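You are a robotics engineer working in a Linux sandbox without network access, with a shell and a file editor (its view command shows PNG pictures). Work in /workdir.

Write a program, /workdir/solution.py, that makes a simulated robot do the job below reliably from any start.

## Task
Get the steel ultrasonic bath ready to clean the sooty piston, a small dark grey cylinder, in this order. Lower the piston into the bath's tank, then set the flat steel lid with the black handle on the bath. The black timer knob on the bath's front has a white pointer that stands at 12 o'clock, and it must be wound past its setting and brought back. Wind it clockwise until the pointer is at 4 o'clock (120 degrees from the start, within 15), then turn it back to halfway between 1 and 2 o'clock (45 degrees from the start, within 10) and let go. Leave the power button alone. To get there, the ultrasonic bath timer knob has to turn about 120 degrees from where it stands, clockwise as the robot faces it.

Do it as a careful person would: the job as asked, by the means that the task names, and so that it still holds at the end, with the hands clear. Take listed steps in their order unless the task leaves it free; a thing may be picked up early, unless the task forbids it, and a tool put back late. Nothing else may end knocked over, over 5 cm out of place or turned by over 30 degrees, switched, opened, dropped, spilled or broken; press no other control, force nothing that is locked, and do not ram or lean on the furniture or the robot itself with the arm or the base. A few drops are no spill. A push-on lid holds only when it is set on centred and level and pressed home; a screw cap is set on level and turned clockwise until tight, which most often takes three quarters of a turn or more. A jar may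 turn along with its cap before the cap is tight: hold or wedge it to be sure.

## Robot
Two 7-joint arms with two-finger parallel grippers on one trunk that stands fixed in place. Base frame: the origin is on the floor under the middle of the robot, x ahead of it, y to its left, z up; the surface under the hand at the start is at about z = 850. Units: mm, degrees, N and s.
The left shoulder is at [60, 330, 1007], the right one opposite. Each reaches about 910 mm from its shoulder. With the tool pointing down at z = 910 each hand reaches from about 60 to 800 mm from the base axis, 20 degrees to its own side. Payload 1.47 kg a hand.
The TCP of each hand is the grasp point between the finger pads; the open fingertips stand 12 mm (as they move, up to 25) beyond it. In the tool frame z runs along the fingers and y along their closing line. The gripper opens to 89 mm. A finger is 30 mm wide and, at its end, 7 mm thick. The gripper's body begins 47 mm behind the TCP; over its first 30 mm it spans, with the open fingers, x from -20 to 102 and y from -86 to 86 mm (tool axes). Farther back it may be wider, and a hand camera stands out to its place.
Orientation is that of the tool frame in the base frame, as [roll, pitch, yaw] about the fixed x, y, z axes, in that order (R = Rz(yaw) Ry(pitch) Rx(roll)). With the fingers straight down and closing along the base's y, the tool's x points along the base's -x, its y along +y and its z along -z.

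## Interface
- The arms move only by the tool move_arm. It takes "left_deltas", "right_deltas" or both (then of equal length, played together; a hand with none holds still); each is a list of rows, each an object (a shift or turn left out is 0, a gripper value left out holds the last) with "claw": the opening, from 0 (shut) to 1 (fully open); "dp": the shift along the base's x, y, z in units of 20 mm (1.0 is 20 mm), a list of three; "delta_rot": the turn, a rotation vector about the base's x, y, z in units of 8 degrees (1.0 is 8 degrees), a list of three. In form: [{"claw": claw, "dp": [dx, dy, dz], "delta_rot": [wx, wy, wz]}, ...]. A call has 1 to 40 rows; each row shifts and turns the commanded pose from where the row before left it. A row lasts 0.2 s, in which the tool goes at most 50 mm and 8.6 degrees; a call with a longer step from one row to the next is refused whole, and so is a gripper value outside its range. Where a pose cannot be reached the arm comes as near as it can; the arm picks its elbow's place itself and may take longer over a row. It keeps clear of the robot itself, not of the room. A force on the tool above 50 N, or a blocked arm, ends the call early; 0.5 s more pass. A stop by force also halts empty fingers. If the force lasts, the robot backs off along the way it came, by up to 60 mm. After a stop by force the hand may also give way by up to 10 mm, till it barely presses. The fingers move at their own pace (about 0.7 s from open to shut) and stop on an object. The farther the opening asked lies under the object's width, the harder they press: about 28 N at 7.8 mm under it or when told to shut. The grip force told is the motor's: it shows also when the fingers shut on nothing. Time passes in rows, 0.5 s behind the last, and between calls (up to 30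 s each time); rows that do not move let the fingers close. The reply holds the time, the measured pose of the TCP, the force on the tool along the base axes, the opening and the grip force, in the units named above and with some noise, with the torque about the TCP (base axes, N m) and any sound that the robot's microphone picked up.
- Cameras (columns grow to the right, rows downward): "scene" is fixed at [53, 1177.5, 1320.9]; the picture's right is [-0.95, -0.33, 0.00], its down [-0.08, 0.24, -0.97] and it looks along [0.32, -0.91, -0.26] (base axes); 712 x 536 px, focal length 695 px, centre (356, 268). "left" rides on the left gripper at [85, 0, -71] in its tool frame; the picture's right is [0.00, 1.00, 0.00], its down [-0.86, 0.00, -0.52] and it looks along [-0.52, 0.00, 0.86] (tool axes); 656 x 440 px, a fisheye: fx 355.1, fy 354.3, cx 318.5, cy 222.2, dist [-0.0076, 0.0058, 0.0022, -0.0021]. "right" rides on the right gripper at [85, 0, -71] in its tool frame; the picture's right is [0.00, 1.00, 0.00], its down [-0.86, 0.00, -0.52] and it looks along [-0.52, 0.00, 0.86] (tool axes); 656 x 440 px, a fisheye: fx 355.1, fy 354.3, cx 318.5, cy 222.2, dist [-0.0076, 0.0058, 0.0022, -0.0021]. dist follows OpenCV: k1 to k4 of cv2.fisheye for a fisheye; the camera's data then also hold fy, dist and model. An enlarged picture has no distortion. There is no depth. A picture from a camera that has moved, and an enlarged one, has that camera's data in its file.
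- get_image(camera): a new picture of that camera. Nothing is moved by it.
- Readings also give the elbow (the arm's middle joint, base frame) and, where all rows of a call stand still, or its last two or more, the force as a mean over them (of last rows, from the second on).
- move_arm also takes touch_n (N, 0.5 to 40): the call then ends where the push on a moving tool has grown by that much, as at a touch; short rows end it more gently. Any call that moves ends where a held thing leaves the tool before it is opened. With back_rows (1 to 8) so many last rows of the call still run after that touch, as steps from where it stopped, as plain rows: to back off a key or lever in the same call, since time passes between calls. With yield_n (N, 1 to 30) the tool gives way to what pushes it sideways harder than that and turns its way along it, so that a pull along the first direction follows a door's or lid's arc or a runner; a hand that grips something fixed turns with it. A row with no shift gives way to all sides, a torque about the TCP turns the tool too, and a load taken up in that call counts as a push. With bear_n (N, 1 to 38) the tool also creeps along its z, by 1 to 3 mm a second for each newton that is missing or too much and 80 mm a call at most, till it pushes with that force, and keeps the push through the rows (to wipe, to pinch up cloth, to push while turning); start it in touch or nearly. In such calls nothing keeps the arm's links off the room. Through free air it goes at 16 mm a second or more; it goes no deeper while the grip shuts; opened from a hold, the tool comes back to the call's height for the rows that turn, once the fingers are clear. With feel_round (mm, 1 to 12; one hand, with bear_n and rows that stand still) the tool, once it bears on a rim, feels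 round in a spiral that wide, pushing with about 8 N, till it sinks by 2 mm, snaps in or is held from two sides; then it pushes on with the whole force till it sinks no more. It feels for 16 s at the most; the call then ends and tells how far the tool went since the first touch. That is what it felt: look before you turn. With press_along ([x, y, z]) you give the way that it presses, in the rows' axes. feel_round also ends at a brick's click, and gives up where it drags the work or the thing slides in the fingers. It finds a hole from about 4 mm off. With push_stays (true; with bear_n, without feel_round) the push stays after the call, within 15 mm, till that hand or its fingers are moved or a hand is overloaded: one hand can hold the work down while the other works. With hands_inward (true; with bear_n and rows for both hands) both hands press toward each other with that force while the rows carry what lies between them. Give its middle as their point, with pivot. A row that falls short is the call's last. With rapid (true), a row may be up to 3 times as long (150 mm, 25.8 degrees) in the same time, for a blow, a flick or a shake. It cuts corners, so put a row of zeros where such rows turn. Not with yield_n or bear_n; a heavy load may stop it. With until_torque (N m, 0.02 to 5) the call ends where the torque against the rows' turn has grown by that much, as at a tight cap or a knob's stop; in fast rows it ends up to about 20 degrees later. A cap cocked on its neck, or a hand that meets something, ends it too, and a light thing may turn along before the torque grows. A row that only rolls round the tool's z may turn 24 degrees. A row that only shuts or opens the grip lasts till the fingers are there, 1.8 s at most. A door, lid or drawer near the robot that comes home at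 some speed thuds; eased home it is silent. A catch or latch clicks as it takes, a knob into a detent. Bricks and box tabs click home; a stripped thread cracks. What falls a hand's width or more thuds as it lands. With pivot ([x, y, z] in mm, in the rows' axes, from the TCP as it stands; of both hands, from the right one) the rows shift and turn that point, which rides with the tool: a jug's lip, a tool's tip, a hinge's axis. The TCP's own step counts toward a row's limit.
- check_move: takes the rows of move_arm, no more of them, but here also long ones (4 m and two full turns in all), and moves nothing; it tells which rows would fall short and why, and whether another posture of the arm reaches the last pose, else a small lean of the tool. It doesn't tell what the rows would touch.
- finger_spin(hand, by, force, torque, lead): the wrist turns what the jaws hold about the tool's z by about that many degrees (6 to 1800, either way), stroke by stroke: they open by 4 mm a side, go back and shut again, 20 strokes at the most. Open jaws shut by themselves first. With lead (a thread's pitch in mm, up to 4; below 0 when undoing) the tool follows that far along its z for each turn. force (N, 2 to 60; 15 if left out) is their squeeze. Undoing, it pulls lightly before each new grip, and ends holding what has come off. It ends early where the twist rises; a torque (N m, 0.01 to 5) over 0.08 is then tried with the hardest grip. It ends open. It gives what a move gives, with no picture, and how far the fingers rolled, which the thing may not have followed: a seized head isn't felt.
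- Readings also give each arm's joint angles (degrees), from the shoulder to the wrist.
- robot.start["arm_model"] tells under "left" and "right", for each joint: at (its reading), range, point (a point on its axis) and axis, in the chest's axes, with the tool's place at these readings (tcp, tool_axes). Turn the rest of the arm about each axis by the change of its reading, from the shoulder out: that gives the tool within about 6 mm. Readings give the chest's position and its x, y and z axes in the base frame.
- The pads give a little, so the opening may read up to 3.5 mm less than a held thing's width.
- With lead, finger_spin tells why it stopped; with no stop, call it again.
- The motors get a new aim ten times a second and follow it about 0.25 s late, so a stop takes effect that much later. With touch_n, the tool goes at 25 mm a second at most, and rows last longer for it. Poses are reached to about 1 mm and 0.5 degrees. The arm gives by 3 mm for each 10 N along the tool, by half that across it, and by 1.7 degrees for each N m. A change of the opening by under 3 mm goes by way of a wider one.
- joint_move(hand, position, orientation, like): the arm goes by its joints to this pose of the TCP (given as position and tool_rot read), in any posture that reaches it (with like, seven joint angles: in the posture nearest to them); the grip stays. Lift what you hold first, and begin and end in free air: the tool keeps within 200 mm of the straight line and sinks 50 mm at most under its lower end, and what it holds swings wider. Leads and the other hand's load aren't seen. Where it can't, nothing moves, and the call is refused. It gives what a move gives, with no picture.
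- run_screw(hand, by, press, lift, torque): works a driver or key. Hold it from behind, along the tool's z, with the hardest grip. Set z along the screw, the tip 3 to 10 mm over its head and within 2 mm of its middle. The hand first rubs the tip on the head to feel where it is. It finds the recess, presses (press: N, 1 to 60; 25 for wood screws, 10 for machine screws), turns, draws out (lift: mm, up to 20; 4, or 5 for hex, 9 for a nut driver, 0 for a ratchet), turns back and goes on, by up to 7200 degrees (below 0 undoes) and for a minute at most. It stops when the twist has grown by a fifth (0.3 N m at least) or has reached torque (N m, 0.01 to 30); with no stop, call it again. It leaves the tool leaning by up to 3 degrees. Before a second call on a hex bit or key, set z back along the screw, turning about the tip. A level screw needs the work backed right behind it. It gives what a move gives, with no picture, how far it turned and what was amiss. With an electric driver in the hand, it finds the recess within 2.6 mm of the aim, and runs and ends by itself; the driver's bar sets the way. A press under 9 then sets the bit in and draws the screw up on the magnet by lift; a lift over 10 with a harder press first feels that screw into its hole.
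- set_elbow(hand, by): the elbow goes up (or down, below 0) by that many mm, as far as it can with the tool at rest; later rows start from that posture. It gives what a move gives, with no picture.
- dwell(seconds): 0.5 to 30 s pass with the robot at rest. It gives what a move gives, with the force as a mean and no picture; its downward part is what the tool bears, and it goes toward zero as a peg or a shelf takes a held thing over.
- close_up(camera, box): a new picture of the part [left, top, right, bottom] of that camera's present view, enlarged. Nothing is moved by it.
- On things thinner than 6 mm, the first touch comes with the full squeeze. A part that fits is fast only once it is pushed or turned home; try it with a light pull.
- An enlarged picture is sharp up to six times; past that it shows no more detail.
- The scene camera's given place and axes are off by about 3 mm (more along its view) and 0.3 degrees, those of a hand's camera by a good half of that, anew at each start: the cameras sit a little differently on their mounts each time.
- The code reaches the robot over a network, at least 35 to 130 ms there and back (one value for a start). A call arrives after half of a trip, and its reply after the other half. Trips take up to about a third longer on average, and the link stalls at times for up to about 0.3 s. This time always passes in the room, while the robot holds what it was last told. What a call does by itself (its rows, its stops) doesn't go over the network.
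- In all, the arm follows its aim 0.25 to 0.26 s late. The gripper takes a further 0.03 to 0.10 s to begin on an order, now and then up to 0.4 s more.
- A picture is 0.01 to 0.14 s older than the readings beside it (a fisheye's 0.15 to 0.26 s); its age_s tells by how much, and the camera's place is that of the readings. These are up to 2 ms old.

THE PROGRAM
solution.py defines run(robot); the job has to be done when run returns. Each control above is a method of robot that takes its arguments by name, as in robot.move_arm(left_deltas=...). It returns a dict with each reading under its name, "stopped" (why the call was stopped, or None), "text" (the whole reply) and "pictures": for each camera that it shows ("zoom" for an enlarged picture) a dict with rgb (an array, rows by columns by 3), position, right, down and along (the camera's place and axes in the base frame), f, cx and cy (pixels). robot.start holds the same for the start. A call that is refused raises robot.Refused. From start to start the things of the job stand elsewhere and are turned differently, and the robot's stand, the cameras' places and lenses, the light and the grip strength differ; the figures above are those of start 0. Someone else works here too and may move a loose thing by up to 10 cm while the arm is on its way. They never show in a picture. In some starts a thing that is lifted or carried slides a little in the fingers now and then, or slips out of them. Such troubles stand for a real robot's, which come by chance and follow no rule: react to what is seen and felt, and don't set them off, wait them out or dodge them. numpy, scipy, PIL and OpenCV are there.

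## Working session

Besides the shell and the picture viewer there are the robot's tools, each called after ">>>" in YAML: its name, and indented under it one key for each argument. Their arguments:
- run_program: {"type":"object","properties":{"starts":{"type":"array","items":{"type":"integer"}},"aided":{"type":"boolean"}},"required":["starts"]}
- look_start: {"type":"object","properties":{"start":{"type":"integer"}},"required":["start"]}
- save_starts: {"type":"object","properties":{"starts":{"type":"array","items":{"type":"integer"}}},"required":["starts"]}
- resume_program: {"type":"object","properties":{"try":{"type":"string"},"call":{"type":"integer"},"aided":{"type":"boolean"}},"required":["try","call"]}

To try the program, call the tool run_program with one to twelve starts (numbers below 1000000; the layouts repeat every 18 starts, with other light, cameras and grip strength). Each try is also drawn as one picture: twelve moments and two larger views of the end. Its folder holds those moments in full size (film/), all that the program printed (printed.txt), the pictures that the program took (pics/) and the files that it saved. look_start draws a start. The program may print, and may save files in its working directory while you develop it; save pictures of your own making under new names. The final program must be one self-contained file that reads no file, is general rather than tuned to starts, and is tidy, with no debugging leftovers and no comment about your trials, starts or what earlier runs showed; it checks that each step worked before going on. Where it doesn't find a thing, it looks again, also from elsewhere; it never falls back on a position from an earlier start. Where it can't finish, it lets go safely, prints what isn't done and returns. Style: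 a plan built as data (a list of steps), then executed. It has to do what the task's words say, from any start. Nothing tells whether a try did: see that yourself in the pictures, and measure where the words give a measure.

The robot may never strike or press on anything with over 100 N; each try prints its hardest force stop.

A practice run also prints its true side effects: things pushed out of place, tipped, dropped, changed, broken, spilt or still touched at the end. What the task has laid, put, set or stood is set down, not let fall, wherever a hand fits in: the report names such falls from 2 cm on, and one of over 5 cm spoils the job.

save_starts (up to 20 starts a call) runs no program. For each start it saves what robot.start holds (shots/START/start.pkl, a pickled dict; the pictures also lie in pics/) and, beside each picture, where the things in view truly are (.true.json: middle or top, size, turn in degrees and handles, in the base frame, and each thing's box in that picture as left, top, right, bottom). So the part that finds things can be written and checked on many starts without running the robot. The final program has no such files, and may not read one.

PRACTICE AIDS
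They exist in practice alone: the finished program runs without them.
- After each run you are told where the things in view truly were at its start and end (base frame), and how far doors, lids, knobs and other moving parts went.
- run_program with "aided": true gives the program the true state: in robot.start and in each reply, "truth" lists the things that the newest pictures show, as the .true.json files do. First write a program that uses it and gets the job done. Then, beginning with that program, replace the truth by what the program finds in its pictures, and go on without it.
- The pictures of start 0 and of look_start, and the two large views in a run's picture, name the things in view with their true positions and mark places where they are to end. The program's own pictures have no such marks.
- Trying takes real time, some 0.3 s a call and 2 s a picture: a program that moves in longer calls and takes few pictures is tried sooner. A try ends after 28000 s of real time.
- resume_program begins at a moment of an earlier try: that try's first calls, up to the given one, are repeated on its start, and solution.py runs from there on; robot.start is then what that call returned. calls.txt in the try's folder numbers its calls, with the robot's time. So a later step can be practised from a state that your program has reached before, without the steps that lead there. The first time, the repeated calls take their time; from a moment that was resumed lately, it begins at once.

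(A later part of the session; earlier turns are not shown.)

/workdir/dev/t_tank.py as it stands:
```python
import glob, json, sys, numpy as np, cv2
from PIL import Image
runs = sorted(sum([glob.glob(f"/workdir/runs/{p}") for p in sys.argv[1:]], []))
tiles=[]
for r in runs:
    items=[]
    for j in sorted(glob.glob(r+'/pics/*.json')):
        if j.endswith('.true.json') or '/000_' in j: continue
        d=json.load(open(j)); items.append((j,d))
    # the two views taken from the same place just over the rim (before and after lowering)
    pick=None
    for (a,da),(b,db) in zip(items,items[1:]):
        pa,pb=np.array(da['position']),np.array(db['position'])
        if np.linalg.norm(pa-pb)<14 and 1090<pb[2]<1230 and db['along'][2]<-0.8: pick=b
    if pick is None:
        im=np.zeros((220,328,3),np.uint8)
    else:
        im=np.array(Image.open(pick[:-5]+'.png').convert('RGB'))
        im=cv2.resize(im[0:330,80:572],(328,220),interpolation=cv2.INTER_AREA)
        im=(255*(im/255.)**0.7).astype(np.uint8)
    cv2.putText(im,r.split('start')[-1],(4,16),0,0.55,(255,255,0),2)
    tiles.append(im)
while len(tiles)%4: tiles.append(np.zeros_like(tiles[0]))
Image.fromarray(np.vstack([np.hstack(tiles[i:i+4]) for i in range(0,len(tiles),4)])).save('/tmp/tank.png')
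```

View /tmp/tank.png

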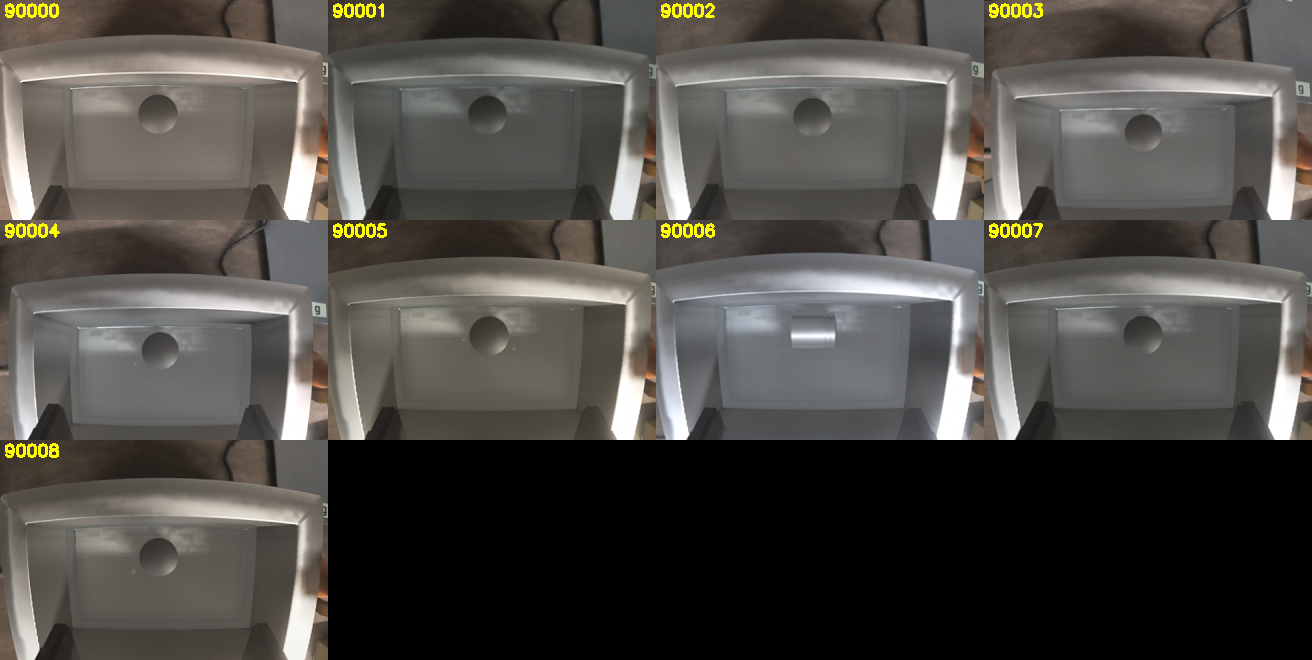

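View /tmp/p.png

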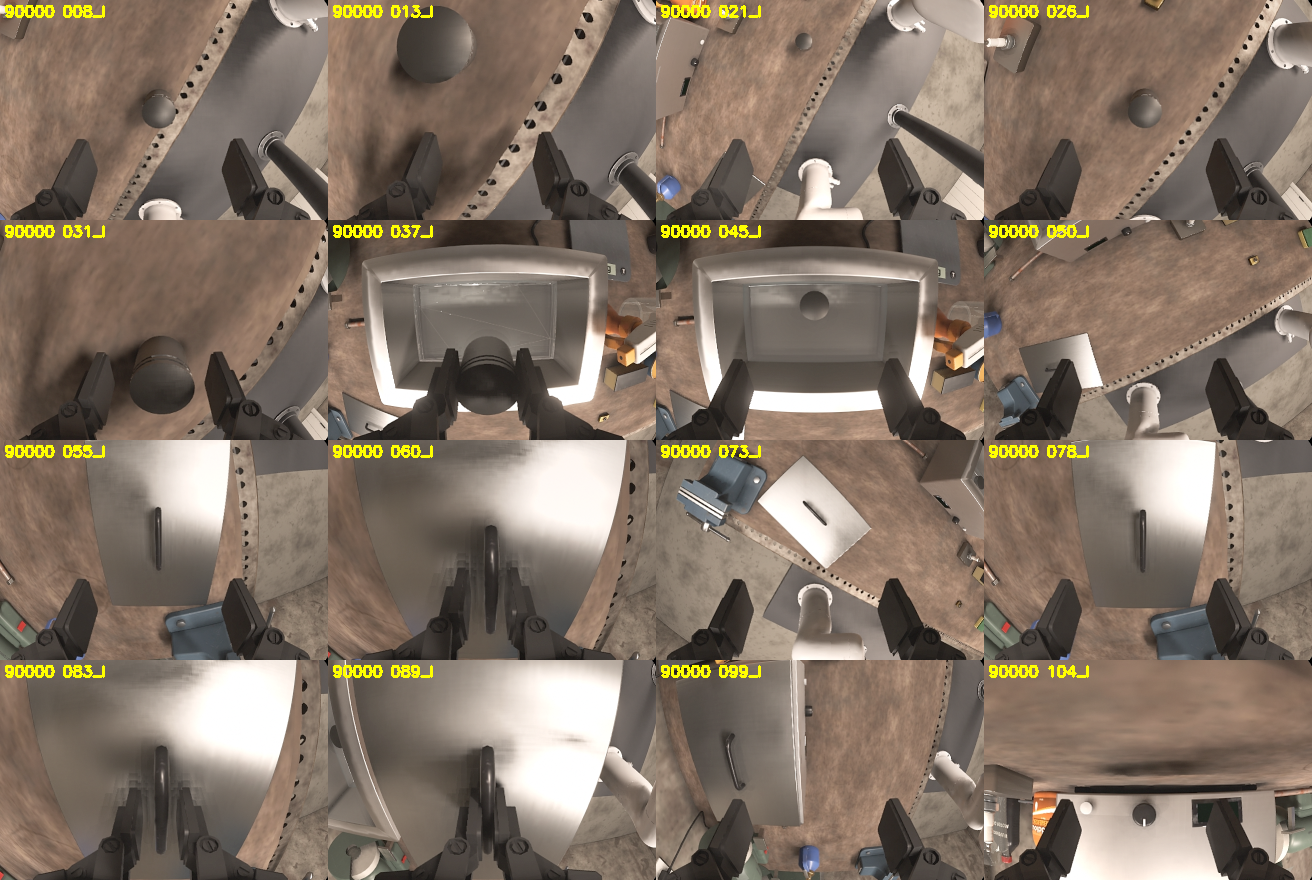

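View /workdir/runs/028_start90004/film.png

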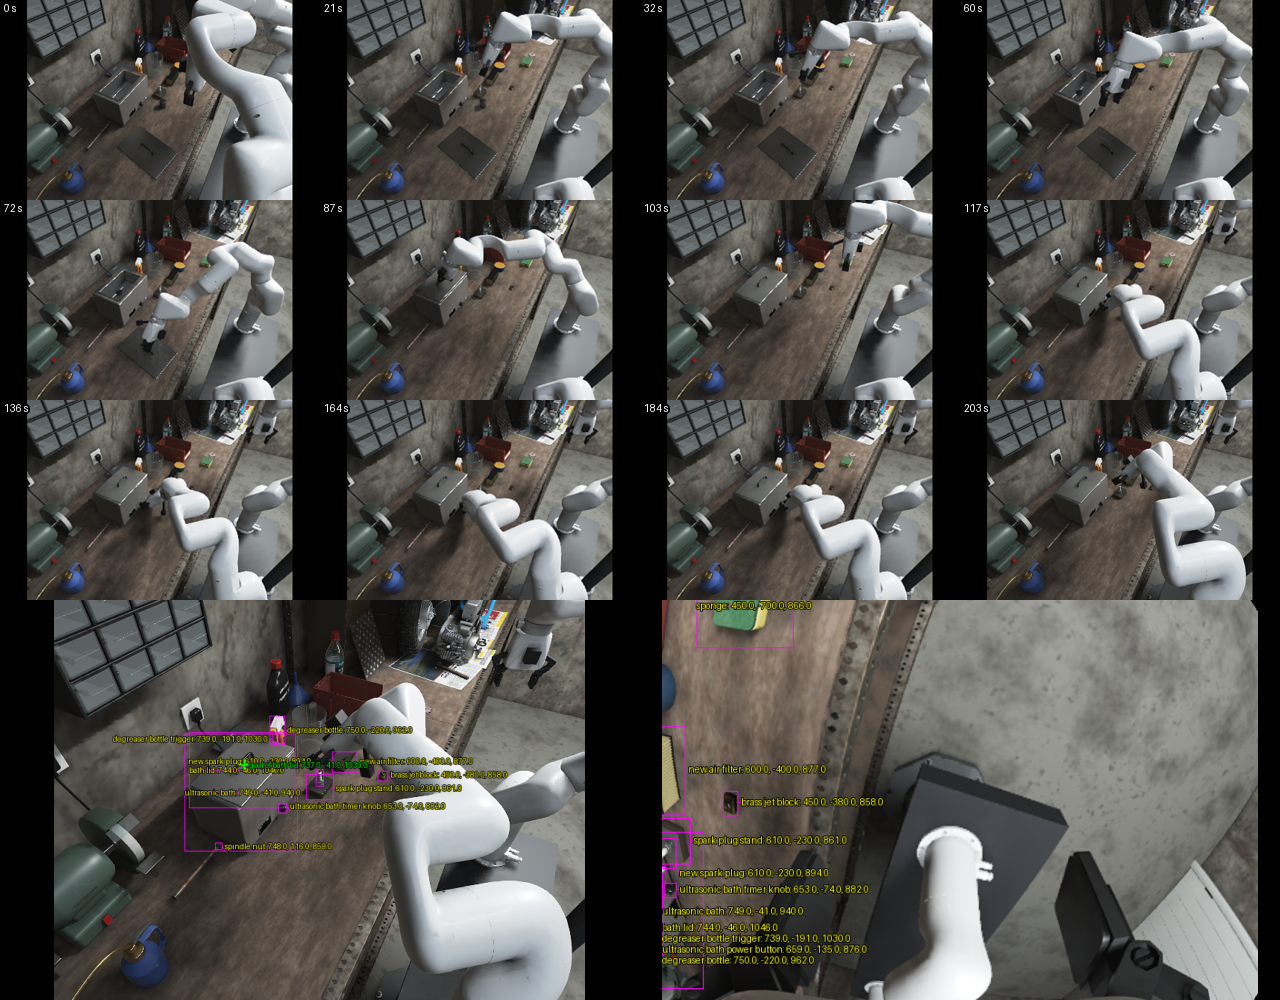

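>>> run_program:
  starts: [90009,90010,90011,90012,90013,90014,90015,90016,90017]

```text
start 90009: the program ran to its end; ended at 265 s after 144 calls; force stops 0; side effects: none; picture: runs/029_start90009/film.png
truly, at the start (base frame, mm): sooty piston middle [296.0, -49.0, 873.0], turned -128.0 degrees; bath lid middle [437.0, 308.0, 866.0], turned 138.0 degrees; ultrasonic bath middle [700.0, 210.0, 940.0], turned -90.0 degrees; ultrasonic bath timer knob middle [603.0, 176.0, 882.0], turned to 0.0 degrees (shut 0.0, open 270.0); brass jet block middle [400.0, -130.0, 858.0], turned -90.0 degrees; new spark plug middle [560.0, 20.0, 894.0], turned -90.0 degrees; new air filter middle [550.0, -150.0, 877.0], turned -86.0 degrees; degreaser bottle trigger middle [690.0, 59.0, 1030.0], turned to -0.0 degrees (shut 0.0, open 20.0)
truly, at the end (base frame, mm): bath lid middle [701.0, 210.0, 1046.0], turned 89.0 degrees; ultrasonic bath middle [699.0, 209.0, 940.0], turned -90.0 degrees; ultrasonic bath timer knob middle [603.0, 176.0, 882.0], turned to 44.1 degrees (shut 0.0, open 270.0); degreaser bottle trigger middle [690.0, 59.0, 1030.0], turned to -0.0 degrees (shut 0.0, open 20.0); ultrasonic bath power button middle [609.0, 115.0, 876.0], slid to -0.0 (shut 0.0, open 2.0); new spark plug middle [560.0, 20.0, 894.0], turned -90.0 degrees; spark plug stand middle [560.0, 20.0, 861.0], turned -90.0 degrees; degreaser bottle middle [700.0, 30.0, 962.0], turned -70.0 degrees; spare sprocket middle [400.0, -600.0, 852.0], turned -90.0 degrees; spindle nut middle [698.0, 366.0, 859.0], turned 170.0 degrees; sponge middle [400.0, -450.0, 866.0]; new air filter middle [550.0, -150.0, 877.0], turned -86.0 degrees; brass jet block middle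 [400.0, -130.0, 858.0], turned -90.0 degrees
truly, parts that move: ultrasonic bath timer knob turns from 0 (shut) to 270 (open) degrees: 0 at the start, 0 to 121.7 on the way, 44.1 at the end; degreaser bottle trigger turns from 0 (shut) to 20 (open) degrees: -0 at the start, -0 to -0 on the way, -0 at the end; ultrasonic bath power button slides from 0 (shut) to 2 (open) mm: -0 at the start, -0 to -0 on the way, -0 at the end; bottom third small-parts cabinet drawer slides from 0 (shut) to 125 (open) mm: 0 at the start, 0 to 0 on the way, 0 at the end; bottom second small-parts cabinet drawer slides from 0 (shut) to 125 (open) mm: 0 at the start, 0 to 0 on the way, 0 at the end; bottom right small-parts cabinet drawer slides from 0 (shut) to 125 (open) mm: 0 at the start, 0 to 0 on the way, 0 at the end; kitchen scale tare button slides from 0 (shut) to 2 (open) mm: -0 at the start, -0 to -0 on the way, -0 at the end; third third small-parts cabinet drawer slides from 0 (shut) to 125 (open) mm: 0 at the start, 0 to 0 on the way, 0 at the end
Could not pick up the piston: the piston is not where it was seen.
Could not lower the piston into the tank: it slipped out of the left hand.
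Could not see the piston in the tank: the piston is not to be seen in the tank.
Could not pick up the piston: the left hand fell short by 20 mm and 3 degrees.
While getting clear: the left hand fell short by 20 mm and 4 degrees.
Done: the piston is in the tank, the lid is on and the timer is set.

start 90010: the program ran to its end; ended at 179 s after 86 calls; force stops 0; side effects: none; picture: runs/029_start90010/film.png
truly, at the start (base frame, mm): sooty piston middle [561.0, 161.0, 873.0], turned -23.0 degrees; bath lid middle [183.0, 607.0, 866.0], turned -20.0 degrees; ultrasonic bath middle [488.0, 714.0, 940.0], turned -45.0 degrees; ultrasonic bath timer knob middle [443.0, 622.0, 882.0], turned to 0.0 degrees (shut 0.0, open 270.0)
truly, at the end (base frame, mm): bath lid middle [489.0, 712.0, 1046.0], turned -45.0 degrees; ultrasonic bath middle [488.0, 714.0, 940.0], turned -45.0 degrees; ultrasonic bath timer knob middle [443.0, 622.0, 882.0], turned to 41.4 degrees (shut 0.0, open 270.0); degreaser bottle trigger middle [587.0, 600.0, 1030.0], turned to -0.0 degrees (shut 0.0, open 20.0); ultrasonic bath power button middle [491.0, 583.0, 876.0], slid to -0.0 (shut 0.0, open 2.0); new spark plug middle [523.0, 481.0, 894.0], turned -45.0 degrees; spark plug stand middle [523.0, 481.0, 861.0], turned -45.0 degrees; degreaser bottle middle [615.0, 587.0, 962.0], turned -25.0 degrees; brass jet block middle [516.0, 262.0, 858.0], turned -45.0 degrees; new air filter middle [636.0, 354.0, 877.0], turned -41.0 degrees
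truly, parts that move: ultrasonic bath timer knob turns from 0 (shut) to 270 (open) degrees: 0 at the start, 0 to 118.9 on the way, 41.4 at the end; degreaser bottle trigger turns from 0 (shut) to 20 (open) degrees: -0 at the start, -0 to -0 on the way, -0 at the end; ultrasonic bath power button slides from 0 (shut) to 2 (open) mm: -0 at the start, -0 to -0 on the way, -0 at the end; bottom third small-parts cabinet drawer slides from 0 (shut) to 125 (open) mm: 0 at the start, 0 to 0 on the way, 0 at the end; bottom second small-parts cabinet drawer slides from 0 (shut) to 125 (open) mm: 0 at the start, 0 to 0 on the way, 0 at the end; bottom right small-parts cabinet drawer slides from 0 (shut) to 125 (open) mm: 0 at the start, 0 to 0 on the way, 0 at the end; kitchen scale tare button slides from 0 (shut) to 2 (open) mm: -0 at the start, -0 to -0 on the way, -0 at the end; bottom left small-parts cabinet drawer slides from 0 (shut) to 125 (open) mm: 0 at the start, 0 to 0 on the way, 0 at the end
Done: the piston is in the tank, the lid is on and the timer is set.

start 90011: the program ran to its end; ended at 221 s after 113 calls; force stops 0; side effects: none; picture: runs/029_start90011/film.png
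truly, at the start (base frame, mm): sooty piston middle [260.0, -69.0, 873.0], turned -81.0 degrees; bath lid middle [375.0, 405.0, 866.0], turned 108.0 degrees; ultrasonic bath middle [650.0, 160.0, 940.0], turned -90.0 degrees; ultrasonic bath timer knob middle [553.0, 126.0, 882.0], turned to 0.0 degrees (shut 0.0, open 270.0); degreaser bottle trigger middle [640.0, 9.0, 1030.0], turned to -0.0 degrees (shut 0.0, open 20.0); brass jet block middle [350.0, -180.0, 858.0], turned -90.0 degrees; new spark plug middle [510.0, -30.0, 894.0], turned -90.0 degrees; spark plug stand middle [510.0, -30.0, 861.0], turned -90.0 degrees; new air filter middle [500.0, -200.0, 877.0], turned -86.0 degrees; ultrasonic bath power button middle [559.0, 65.0, 876.0], slid to -0.0 (shut 0.0, open 2.0); degreaser bottle middle [650.0, -20.0, 962.0], turned -70.0 degrees
truly, at the end (base frame, mm): bath lid middle [649.0, 159.0, 1046.0], turned 90.0 degrees; ultrasonic bath middle [649.0, 160.0, 940.0], turned -90.0 degrees; ultrasonic bath timer knob middle [553.0, 126.0, 882.0], turned to 45.1 degrees (shut 0.0, open 270.0); degreaser bottle trigger middle [640.0, 9.0, 1030.0], turned to -0.0 degrees (shut 0.0, open 20.0); ultrasonic bath power button middle [559.0, 65.0, 876.0], slid to -0.0 (shut 0.0, open 2.0); new spark plug middle [510.0, -30.0, 894.0], turned -90.0 degrees; spark plug stand middle [510.0, -30.0, 861.0], turned -90.0 degrees; degreaser bottle middle [650.0, -20.0, 962.0], turned -70.0 degrees; spare sprocket middle [350.0, -650.0, 852.0], turned -90.0 degrees; sponge middle [350.0, -500.0, 866.0]; brass jet block middle [350.0, -180.0, 858.0], turned -90.0 degrees; new air filter middle [500.0, -200.0, 877.0], turned -86.0 degrees
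truly, parts that move: ultrasonic bath timer knob turns from 0 (shut) to 270 (open) degrees: 0 at the start, 0 to 121.7 on the way, 45.1 at the end; degreaser bottle trigger turns from 0 (shut) to 20 (open) degrees: -0 at the start, -0 to -0 on the way, -0 at the end; ultrasonic bath power button slides from 0 (shut) to 2 (open) mm: -0 at the start, -0 to -0 on the way, -0 at the end; bottom third small-parts cabinet drawer slides from 0 (shut) to 125 (open) mm: 0 at the start, 0 to 0 on the way, 0 at the end; bottom second small-parts cabinet drawer slides from 0 (shut) to 125 (open) mm: 0 at the start, 0 to 0 on the way, 0 at the end; bottom right small-parts cabinet drawer slides from 0 (shut) to 125 (open) mm: 0 at the start, 0 to 0 on the way, 0 at the end; kitchen scale tare button slides from 0 (shut) to 2 (open) mm: -0 at the start, -0 to -0 on the way, -0 at the end; vice jaw slides from 0 (shut) to 80 (open) mm: 0 at the start, 0 to 0 on the way, 0 at the end
Could not pick up the piston: the piston is not where it was seen.
Done: the piston is in the tank, the lid is on and the timer is set.

start 90012: the program ran to its end; ended at 185 s after 88 calls; force stops 0; side effects: none; picture: runs/029_start90012/film.png
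truly, at the start (base frame, mm): sooty piston middle [445.0, -272.0, 873.0], turned 136.0 degrees; bath lid middle [436.0, 71.0, 866.0], turned -56.0 degrees; ultrasonic bath middle [700.0, -90.0, 940.0], turned -90.0 degrees; ultrasonic bath timer knob middle [603.0, -124.0, 882.0], turned to 0.0 degrees (shut 0.0, open 270.0); degreaser bottle trigger middle [690.0, -241.0, 1030.0], turned to -0.0 degrees (shut 0.0, open 20.0); new spark plug middle [560.0, -280.0, 894.0], turned -90.0 degrees; brass jet block middle [400.0, -430.0, 858.0], turned -90.0 degrees; spark plug stand middle [560.0, -280.0, 861.0], turned -90.0 degrees
truly, at the end (base frame, mm): bath lid middle [697.0, -93.0, 1046.0], turned -89.0 degrees; ultrasonic bath middle [699.0, -90.0, 940.0], turned -90.0 degrees; ultrasonic bath timer knob middle [603.0, -124.0, 882.0], turned to 41.7 degrees (shut 0.0, open 270.0); degreaser bottle trigger middle [690.0, -241.0, 1030.0], turned to -0.0 degrees (shut 0.0, open 20.0); ultrasonic bath power button middle [609.0, -185.0, 876.0], slid to -0.0 (shut 0.0, open 2.0); new spark plug middle [560.0, -280.0, 894.0], turned -90.0 degrees; spark plug stand middle [560.0, -280.0, 861.0], turned -90.0 degrees; degreaser bottle middle [700.0, -270.0, 962.0], turned -70.0 degrees; sponge middle [400.0, -750.0, 866.0]; brass jet block middle [400.0, -430.0, 858.0], turned -90.0 degrees; new air filter middle [550.0, -450.0, 877.0], turned -86.0 degrees
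truly, parts that move: ultrasonic bath timer knob turns from 0 (shut) to 270 (open) degrees: 0 at the start, 0 to 120.1 on the way, 41.7 at the end; degreaser bottle trigger turns from 0 (shut) to 20 (open) degrees: -0 at the start, -0 to -0 on the way, -0 at the end; vice jaw slides from 0 (shut) to 80 (open) mm: 0 at the start, 0 to 0 on the way, 0 at the end; vice screw bar turns from 0 (shut) to 200 (open) degrees: 0 at the start, 0 to 0 on the way, 0 at the end; kitchen scale tare button slides from 0 (shut) to 2 (open) mm: -0 at the start, -0 to -0 on the way, -0 at the end; ultrasonic bath power button slides from 0 (shut) to 2 (open) mm: -0 at the start, -0 to -0 on the way, -0 at the end; bottom third small-parts cabinet drawer slides from 0 (shut) to 125 (open) mm: 0 at the start, 0 to 0 on the way, 0 at the end; bottom second small-parts cabinet drawer slides from 0 (shut) to 125 (open) mm: 0 at the start, 0 to 0 on the way, 0 at the end
Done: the piston is in the tank, the lid is on and the timer is set.

start 90013: the program ran to its end; ended at 215 s after 104 calls; force stops 0; side effects: none; picture: runs/029_start90013/film.png
truly, at the start (base frame, mm): sooty piston middle [247.0, -105.0, 873.0], turned -79.0 degrees; bath lid middle [410.0, 317.0, 866.0], turned -90.0 degrees; ultrasonic bath middle [650.0, 160.0, 940.0], turned -90.0 degrees; ultrasonic bath timer knob middle [553.0, 126.0, 882.0], turned to 0.0 degrees (shut 0.0, open 270.0); degreaser bottle trigger middle [640.0, 9.0, 1030.0], turned to -0.0 degrees (shut 0.0, open 20.0); brass jet block middle [350.0, -180.0, 858.0], turned -90.0 degrees; new spark plug middle [510.0, -30.0, 894.0], turned -90.0 degrees
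truly, at the end (base frame, mm): bath lid middle [649.0, 158.0, 1046.0], turned -90.0 degrees; ultrasonic bath middle [649.0, 160.0, 940.0], turned -90.0 degrees; ultrasonic bath timer knob middle [553.0, 126.0, 882.0], turned to 43.5 degrees (shut 0.0, open 270.0); degreaser bottle trigger middle [640.0, 9.0, 1030.0], turned to -0.0 degrees (shut 0.0, open 20.0); ultrasonic bath power button middle [559.0, 65.0, 876.0], slid to -0.0 (shut 0.0, open 2.0); new spark plug middle [510.0, -30.0, 894.0], turned -90.0 degrees; spark plug stand middle [510.0, -30.0, 861.0], turned -90.0 degrees; degreaser bottle middle [650.0, -20.0, 962.0], turned -70.0 degrees; spare sprocket middle [350.0, -650.0, 852.0], turned -90.0 degrees; sponge middle [350.0, -500.0, 866.0]; brass jet block middle [350.0, -180.0, 858.0], turned -90.0 degrees; new air filter middle [500.0, -200.0, 877.0], turned -86.0 degrees
truly, parts that move: ultrasonic bath timer knob turns from 0 (shut) to 270 (open) degrees: 0 at the start, 0 to 131.4 on the way, 43.5 at the end; degreaser bottle trigger turns from 0 (shut) to 20 (open) degrees: -0 at the start, -0 to -0 on the way, -0 at the end; ultrasonic bath power button slides from 0 (shut) to 2 (open) mm: -0 at the start, -0 to -0 on the way, -0 at the end; bottom third small-parts cabinet drawer slides from 0 (shut) to 125 (open) mm: 0 at the start, 0 to 0 on the way, 0 at the end; bottom second small-parts cabinet drawer slides from 0 (shut) to 125 (open) mm: 0 at the start, 0 to 0 on the way, 0 at the end; bottom right small-parts cabinet drawer slides from 0 (shut) to 125 (open) mm: 0 at the start, 0 to 0 on the way, 0 at the end; kitchen scale tare button slides from 0 (shut) to 2 (open) mm: -0 at the start, -0 to -0 on the way, -0 at the end; bench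 grinder switch turns from -7 (shut) to 7 (open) degrees: -7 at the start, -7 to -7 on the way, -7 at the end
Done: the piston is in the tank, the lid is on and the timer is set.

start 90014: the program ran to its end; ended at 260 s after 120 calls; force stops 0; side effects: none; picture: runs/029_start90014/film.png
truly, at the start (base frame, mm): sooty piston middle [474.0, -181.0, 873.0], turned -155.0 degrees; bath lid middle [473.0, 191.0, 866.0], turned 174.0 degrees; ultrasonic bath middle [649.0, -90.0, 940.0], turned -90.0 degrees; ultrasonic bath timer knob middle [553.0, -124.0, 882.0], turned to 0.0 degrees (shut 0.0, open 270.0)
truly, at the end (base frame, mm): bath lid middle [648.0, -93.0, 1046.0], turned 90.0 degrees; ultrasonic bath middle [649.0, -91.0, 940.0], turned -90.0 degrees; ultrasonic bath timer knob middle [553.0, -124.0, 882.0], turned to 44.8 degrees (shut 0.0, open 270.0); degreaser bottle trigger middle [639.0, -241.0, 1030.0], turned to -0.0 degrees (shut 0.0, open 20.0); ultrasonic bath power button middle [559.0, -185.0, 876.0], slid to -0.0 (shut 0.0, open 2.0); new spark plug middle [510.0, -280.0, 894.0], turned -90.0 degrees; spark plug stand middle [510.0, -280.0, 861.0], turned -90.0 degrees; degreaser bottle middle [650.0, -270.0, 962.0], turned -70.0 degrees; sponge middle [350.0, -750.0, 866.0]; brass jet block middle [350.0, -430.0, 858.0], turned -90.0 degrees; new air filter middle [500.0, -450.0, 877.0], turned -86.0 degrees; spare sprocket middle [350.0, -900.0, 852.0], turned -90.0 degrees; open grease tin middle [510.0, -590.0, 868.0], turned -90.0 degrees
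truly, parts that move: ultrasonic bath timer knob turns from 0 (shut) to 270 (open) degrees: 0 at the start, 0 to 117.8 on the way, 44.8 at the end; vice jaw slides from 0 (shut) to 80 (open) mm: 0 at the start, 0 to 0 on the way, 0 at the end; vice screw bar turns from 0 (shut) to 200 (open) degrees: 0 at the start, 0 to 0 on the way, 0 at the end; degreaser bottle trigger turns from 0 (shut) to 20 (open) degrees: -0 at the start, -0 to -0 on the way, -0 at the end; ultrasonic bath power button slides from 0 (shut) to 2 (open) mm: -0 at the start, -0 to -0 on the way, -0 at the end; kitchen scale tare button slides from 0 (shut) to 2 (open) mm: -0 at the start, -0 to -0 on the way, -0 at the end; bottom third small-parts cabinet drawer slides from 0 (shut) to 125 (open) mm: 0 at the start, 0 to 0 on the way, 0 at the end; bottom second small-parts cabinet drawer slides from 0 (shut) to 125 (open) mm: 0 at the start, 0 to 0 on the way, 0 at the end
Could not pick up the lid: it slipped out of the right hand.
Done: the piston is in the tank, the lid is on and the timer is set.

start 90015: the program ran to its end; ended at 207 s after 97 calls; force stops 0; side effects: none; picture: runs/029_start90015/film.png
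truly, at the start (base frame, mm): sooty piston middle [420.0, -231.0, 873.0], turned -21.0 degrees; bath lid middle [288.0, 234.0, 866.0], turned 79.0 degrees; ultrasonic bath middle [650.0, 60.0, 940.0], turned -90.0 degrees; ultrasonic bath timer knob middle [553.0, 26.0, 882.0], turned to 0.0 degrees (shut 0.0, open 270.0); degreaser bottle trigger middle [639.0, -91.0, 1030.0], turned to -0.0 degrees (shut 0.0, open 20.0)
truly, at the end (base frame, mm): bath lid middle [649.0, 61.0, 1046.0], turned -89.0 degrees; ultrasonic bath middle [649.0, 59.0, 940.0], turned -90.0 degrees; ultrasonic bath timer knob middle [553.0, 26.0, 882.0], turned to 44.8 degrees (shut 0.0, open 270.0); ultrasonic bath power button middle [559.0, -35.0, 876.0], slid to -0.0 (shut 0.0, open 2.0); new spark plug middle [510.0, -130.0, 894.0], turned -90.0 degrees; spark plug stand middle [510.0, -130.0, 861.0], turned -90.0 degrees; sponge middle [350.0, -600.0, 866.0]; degreaser bottle middle [650.0, -120.0, 962.0], turned -70.0 degrees; spare sprocket middle [350.0, -750.0, 852.0], turned -90.0 degrees; brass jet block middle [350.0, -280.0, 858.0], turned -90.0 degrees; new air filter middle [500.0, -300.0, 877.0], turned -86.0 degrees
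truly, parts that move: ultrasonic bath timer knob turns from 0 (shut) to 270 (open) degrees: 0 at the start, 0 to 119.1 on the way, 44.8 at the end; degreaser bottle trigger turns from 0 (shut) to 20 (open) degrees: -0 at the start, -0 to -0 on the way, -0 at the end; vice jaw slides from 0 (shut) to 80 (open) mm: 0 at the start, 0 to 0 on the way, 0 at the end; vice screw bar turns from 0 (shut) to 200 (open) degrees: 0 at the start, 0 to 0 on the way, 0 at the end; ultrasonic bath power button slides from 0 (shut) to 2 (open) mm: -0 at the start, -0 to -0 on the way, -0 at the end; kitchen scale tare button slides from 0 (shut) to 2 (open) mm: -0 at the start, -0 to -0 on the way, -0 at the end; bottom third small-parts cabinet drawer slides from 0 (shut) to 125 (open) mm: 0 at the start, 0 to 0 on the way, 0 at the end; bottom second small-parts cabinet drawer slides from 0 (shut) to 125 (open) mm: 0 at the start, 0 to 0 on the way, 0 at the end
Done: the piston is in the tank, the lid is on and the timer is set.

start 90016: the program ran to its end; ended at 193 s after 95 calls; force stops 0; side effects: none; picture: runs/029_start90016/film.png
truly, at the start (base frame, mm): sooty piston middle [416.0, -58.0, 873.0], turned -92.0 degrees; bath lid middle [433.0, 278.0, 866.0], turned -88.0 degrees; ultrasonic bath middle [700.0, 210.0, 940.0], turned -90.0 degrees; ultrasonic bath timer knob middle [603.0, 176.0, 882.0], turned to 0.0 degrees (shut 0.0, open 270.0); brass jet block middle [400.0, -130.0, 858.0], turned -90.0 degrees; new spark plug middle [560.0, 20.0, 894.0], turned -90.0 degrees; new air filter middle [550.0, -150.0, 877.0], turned -86.0 degrees; degreaser bottle trigger middle [690.0, 59.0, 1030.0], turned to -0.0 degrees (shut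 0.0, open 20.0)
truly, at the end (base frame, mm): bath lid middle [696.0, 209.0, 1046.0], turned -90.0 degrees; ultrasonic bath middle [699.0, 209.0, 940.0], turned -90.0 degrees; ultrasonic bath timer knob middle [603.0, 176.0, 882.0], turned to 45.6 degrees (shut 0.0, open 270.0); degreaser bottle trigger middle [690.0, 59.0, 1030.0], turned to -0.0 degrees (shut 0.0, open 20.0); ultrasonic bath power button middle [609.0, 115.0, 876.0], slid to -0.0 (shut 0.0, open 2.0); new spark plug middle [560.0, 20.0, 894.0], turned -90.0 degrees; spark plug stand middle [560.0, 20.0, 861.0], turned -90.0 degrees; degreaser bottle middle [700.0, 30.0, 962.0], turned -70.0 degrees; spare sprocket middle [400.0, -600.0, 852.0], turned -90.0 degrees; spindle nut middle [698.0, 366.0, 859.0], turned 170.0 degrees; sponge middle [400.0, -450.0, 866.0]; brass jet block middle [400.0, -130.0, 858.0], turned -90.0 degrees; new air filter middle [550.0, -150.0, 877.0], turned -86.0 degrees
truly, parts that move: ultrasonic bath timer knob turns from 0 (shut) to 270 (open) degrees: 0 at the start, 0 to 119.9 on the way, 45.6 at the end; degreaser bottle trigger turns from 0 (shut) to 20 (open) degrees: -0 at the start, -0 to -0 on the way, -0 at the end; ultrasonic bath power button slides from 0 (shut) to 2 (open) mm: -0 at the start, -0 to -0 on the way, -0 at the end; kitchen scale tare button slides from 0 (shut) to 2 (open) mm: -0 at the start, -0 to -0 on the way, -0 at the end; bottom third small-parts cabinet drawer slides from 0 (shut) to 125 (open) mm: 0 at the start, 0 to 0 on the way, 0 at the end; bottom second small-parts cabinet drawer slides from 0 (shut) to 125 (open) mm: 0 at the start, 0 to 0 on the way, 0 at the end; bottom right small-parts cabinet drawer slides from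 0 (shut) to 125 (open) mm: 0 at the start, 0 to 0 on the way, 0 at the end; third third small-parts cabinet drawer slides from 0 (shut) to 125 (open) mm: 0 at the start, 0 to 0 on the way, 0 at the end
Done: the piston is in the tank, the lid is on and the timer is set.

start 90017: the program ran to its end; ended at 202 s after 97 calls; force stops 0; side effects: none; picture: runs/029_start90017/film.png
truly, at the start (base frame, mm): sooty piston middle [417.0, -189.0, 873.0], turned -8.0 degrees; bath lid middle [479.0, 204.0, 866.0], turned -121.0 degrees; ultrasonic bath middle [749.0, -40.0, 940.0], turned -90.0 degrees; ultrasonic bath timer knob middle [653.0, -74.0, 882.0], turned to 0.0 degrees (shut 0.0, open 270.0)
truly, at the end (base frame, mm): bath lid middle [746.0, -37.0, 1046.0], turned -89.0 degrees; ultrasonic bath middle [749.0, -41.0, 940.0], turned -90.0 degrees; ultrasonic bath timer knob middle [653.0, -74.0, 882.0], turned to 43.1 degrees (shut 0.0, open 270.0); degreaser bottle trigger middle [739.0, -191.0, 1030.0], turned to -0.0 degrees (shut 0.0, open 20.0); ultrasonic bath power button middle [659.0, -135.0, 876.0], slid to -0.0 (shut 0.0, open 2.0); new spark plug middle [610.0, -230.0, 894.0], turned -90.0 degrees; spark plug stand middle [610.0, -230.0, 861.0], turned -90.0 degrees; degreaser bottle middle [750.0, -220.0, 962.0], turned -70.0 degrees; spindle nut middle [748.0, 116.0, 859.0], turned 170.0 degrees; sponge middle [450.0, -700.0, 866.0]; brass jet block middle [450.0, -380.0, 858.0], turned -90.0 degrees; new air filter middle [600.0, -400.0, 877.0], turned -86.0 degrees
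truly, parts that move: ultrasonic bath timer knob turns from 0 (shut) to 270 (open) degrees: 0 at the start, 0 to 118.4 on the way, 43.1 at the end; vice jaw slides from 0 (shut) to 80 (open) mm: 0 at the start, 0 to 0 on the way, 0 at the end; vice screw bar turns from 0 (shut) to 200 (open) degrees: 0 at the start, 0 to 0 on the way, 0 at the end; degreaser bottle trigger turns from 0 (shut) to 20 (open) degrees: -0 at the start, -0 to -0 on the way, -0 at the end; ultrasonic bath power button slides from 0 (shut) to 2 (open) mm: -0 at the start, -0 to -0 on the way, -0 at the end; bottom third small-parts cabinet drawer slides from 0 (shut) to 125 (open) mm: 0 at the start, 0 to 0 on the way, 0 at the end; bottom second small-parts cabinet drawer slides from 0 (shut) to 125 (open) mm: 0 at the start, 0 to 0 on the way, 0 at the end; bottom right small-parts cabinet drawer slides from 0 (shut) to 125 (open) mm: 0 at the start, 0 to 0 on the way, 0 at the end
Done: the piston is in the tank, the lid is on and the timer is set.
```

```bash
cd /workdir && python dev/t_tank.py '029_start*'; ls runs/028_start90004/film runs/029_start90013/pics | grep png; cat dev/t_knobpics.py; python - <<'EOF'
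from PIL import Image
im=Image.open('/workdir/runs/028_start90004/film.png'); print(im.size)
s=im.size[0]/1280
a=im.crop([int(v*s) for v in (170,720,450,830)]).resize((1400,550),Image.LANCZOS)
b=Image.open('/workdir/start0/pics/000_scene.png'); print(b.size)
out=Image.new('RGB',(1424,550+1072)); out.paste(a,(0,0)); out.paste(b.resize((1424,1072),Image.LANCZOS),(0,550)); out.save('/tmp/g.png')
EOF
```

```text
00_0s.png
01_21s.png
02_32s.png
03_60s.png
04_72s.png
05_87s.png
06_103s.png
07_117s.png
08_136s.png
09_164s.png
10_184s.png
11_203s.png
000_left.png
000_right.png
000_scene.png
008_left.png
013_left.png
019_left.png
027_left.png
033_left.png
038_left.png
045_left.png
056_left.png
061_left.png
063_left.png
087_left.png
098_left.png
099_left.png
116_left.png
126_left.png
import glob, json, sys, numpy as np, cv2
from PIL import Image
sys.path.insert(0,'/workdir')
import solution as S
def load(j):
    d=json.load(open(j)); im=np.array(Image.open(j[:-5]+'.png').convert('RGB'))
    pic={k:(np.array(v) if isinstance(v,list) else v) for k,v in d.items()}; pic['rgb']=im
    return pic
BATH={1:(650,160,0),2:(650,160,0),3:(750,60,0),4:(749,-40,0),5:(700,310,0),6:(650,-140,0),7:(700,210,0),8:(650,-140,0),9:(700,210,0),10:(488,714,45),11:(650,160,0),12:(700,-90,0),13:(650,160,0),14:(649,-90,0),15:(650,60,0),16:(700,210,0),17:(749,-40,0)}
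if __name__=='__main__':
  rows=[]
  for r in sys.argv[1:]:
    lay=int(r.split('start')[1])%18
    x,y,a=BATH[lay]; knob=S.placed(x-0.5,y,1030,a)@S.shift(*S.KNOB_AT)
    tiles=[]; k=None
    for j in sorted(glob.glob(f'/workdir/runs/{r}/pics/*.json')):
        if j.endswith('true.json'): continue
        d=json.load(open(j))
        if np.linalg.norm(np.array(d['position'])-knob[:3,3])>200 or d['position'][2]>1000: continue
        pic=load(j); v=S.View(pic)
        try:
            k=S.knob_near(v,knob,7); ang=S.pointer_angle(v,k)
        except S.Trouble as e: ang=np.nan; k=knob
        c=v.pixels(S.carry(k,np.array([[-16,0,0.]])))[0]
        im=cv2.getRectSubPix(pic['rgb'],(90,90),(float(c[0]),float(c[1])))
        im=cv2.resize(im,(150,150),interpolation=cv2.INTER_CUBIC)
        im=(255*(im/255.)**0.7).astype(np.uint8)
        cv2.putText(im,f"{j.split('/')[-1][:3]} {ang:.0f}",(4,16),0,0.5,(255,255,0),2)
        print(r,j.split('/')[-1],round(ang,1),np.round(k[:3,3],1),np.round(d['position']))
        tiles.append(im)
    tiles=(tiles+[np.zeros_like(tiles[0])]*10)[:10]
    rows.append(np.hstack(tiles))
  Image.fromarray(np.vstack(rows)).save('/tmp/k.png')
(1280, 1000)
(712, 536)
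```

View /tmp/g.png

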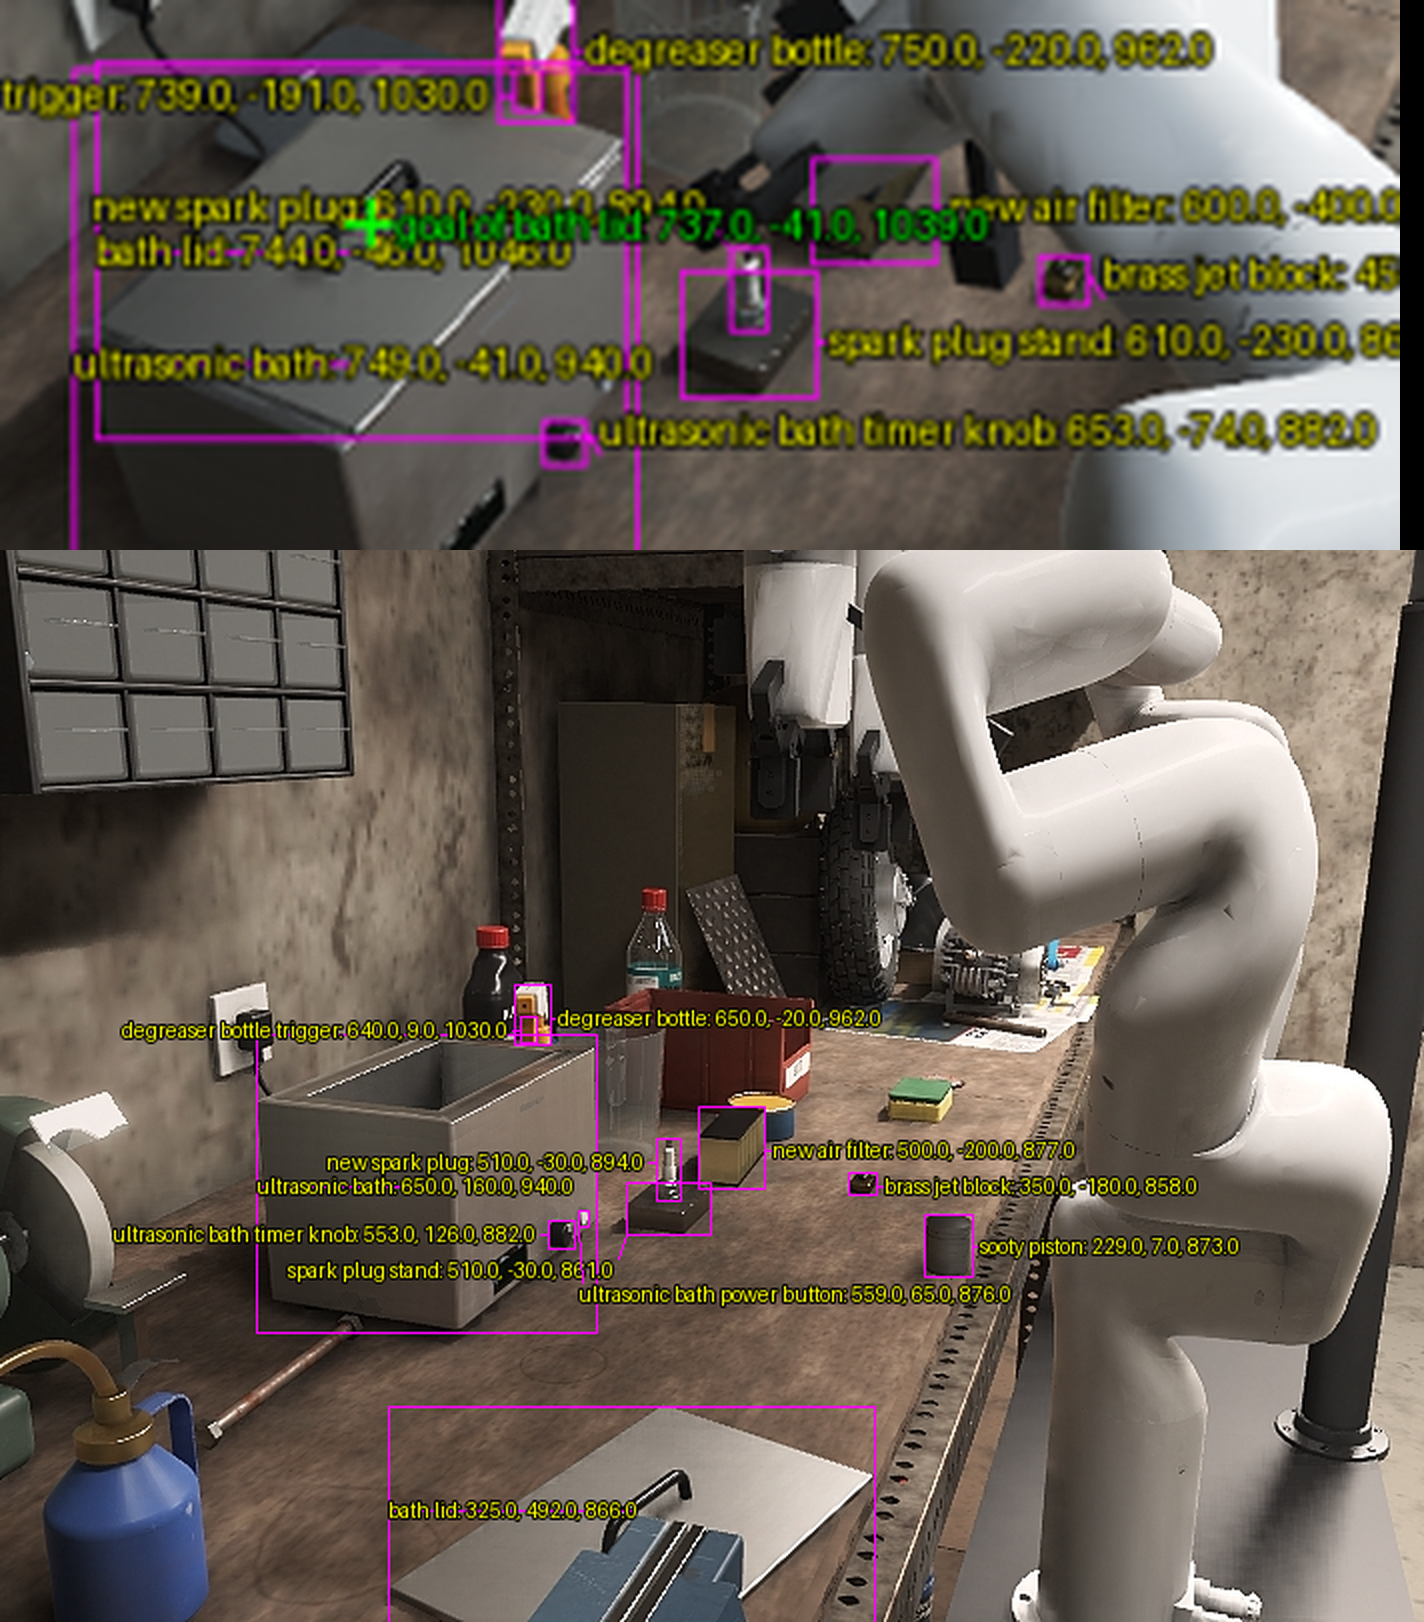

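View /tmp/tank.png

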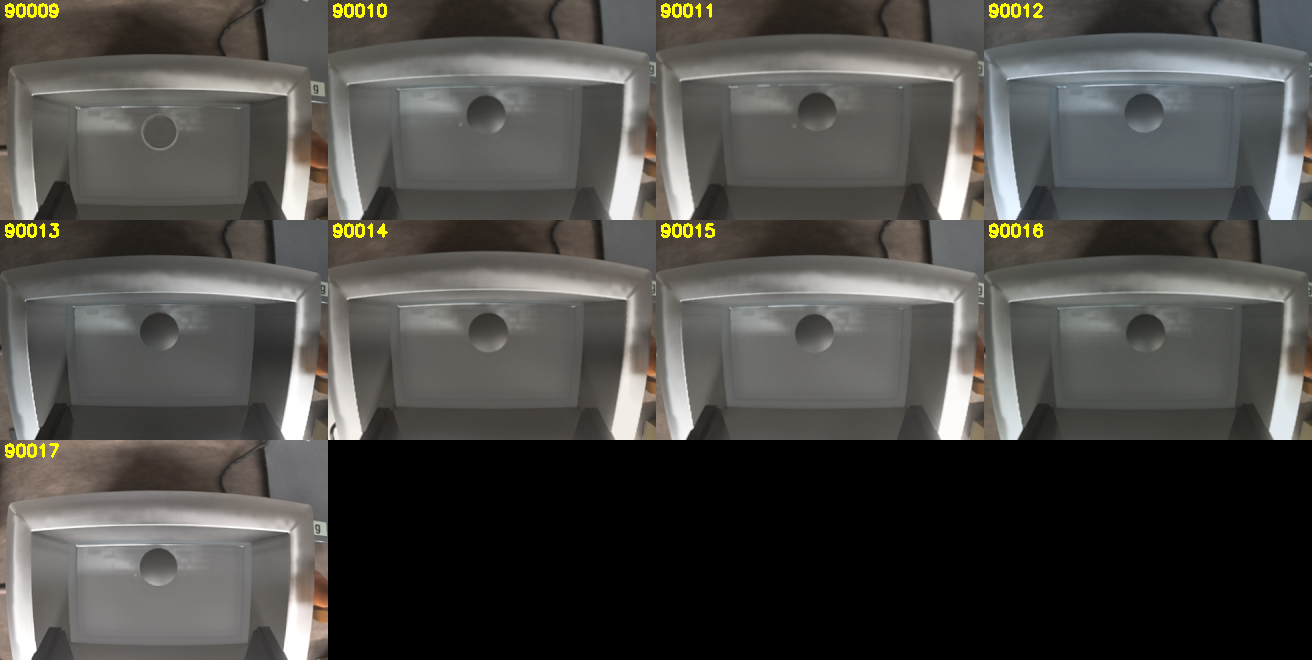

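```bash
cd /workdir && python dev/t_knobpics.py 029_start90013 029_start90010 029_start90012; python - <<'EOF'
from PIL import Image
import numpy as np, glob
tiles=[]
for r in ['029_start90009','029_start90010','029_start90012','029_start90013','029_start90015','029_start90017','028_start90005','028_start90008']:
    im=np.array(Image.open(f'/workdir/runs/{r}/film.png').convert('RGB')).astype(int)[600:]
    g=(im[...,1]>200)&(im[...,0]<60)&(im[...,2]<110)
    ys,xs=np.nonzero(g)
    if not len(ys): print(r,'none'); continue
    y,x=int(np.median(ys)),int(np.median(xs))
    c=Image.fromarray(im.astype(np.uint8)).crop((x-150,y-35,x+150,y+35)).resize((900,210),Image.LANCZOS)
    tiles.append(np.array(c))
if len(tiles)%2: tiles.append(tiles[0]*0)
Image.fromarray(np.vstack([np.hstack(tiles[i:i+2]) for i in range(0,len(tiles),2)])).save('/tmp/g.png')
EOF
grep -rl "goal" --include=*.json . | head -5
```

```text
029_start90013 038_left.json nan [561.5 126.  882. ] [410. 234. 951.]
029_start90013 061_left.json 0.2 [561.5 127.1 880. ] [372. 126. 880.]
029_start90013 063_left.json -0.1 [561.5 127.2 879.6] [372. 126. 881.]
029_start90013 087_left.json 132.1 [561.5 126.9 879.6] [374. 126. 880.]
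029_start90013 098_left.json 118.5 [561.5 126.9 879.8] [373. 127. 882.]
029_start90013 099_left.json 119.6 [561.5 127.  879.8] [373. 127. 882.]
029_start90013 116_left.json 53.6 [561.5 127.  879.6] [373. 127. 880.]
029_start90013 126_left.json 44.6 [561.5 127.1 879.6] [374. 126. 880.]
029_start90010 061_left.json -1.6 [449.5 627.5 882.5] [317. 496. 896.]
029_start90010 063_left.json 0.6 [449.8 627.3 882.7] [317. 496. 896.]
029_start90010 087_left.json 121.4 [449.9 627.2 883.2] [317. 496. 895.]
029_start90010 088_left.json 121.4 [449.8 627.2 883.2] [317. 496. 895.]
029_start90010 105_left.json 41.0 [449.6 627.4 882.8] [317. 496. 894.]
029_start90012 013_right.json nan [ 611.5 -124.   882. ] [ 511. -258.  983.]
029_start90012 064_left.json -1.5 [ 611.5 -123.8  880.8] [ 423. -122.  882.]
029_start90012 066_left.json -1.6 [ 611.5 -123.8  880.5] [ 423. -122.  882.]
029_start90012 089_left.json 121.3 [ 611.5 -123.9  880.5] [ 424. -123.  882.]
029_start90012 090_left.json 121.3 [ 611.5 -123.9  880.5] [ 424. -123.  882.]
029_start90012 107_left.json 40.9 [ 611.5 -123.9  880.1] [ 423. -122.  882.]
029_start90015 none
```

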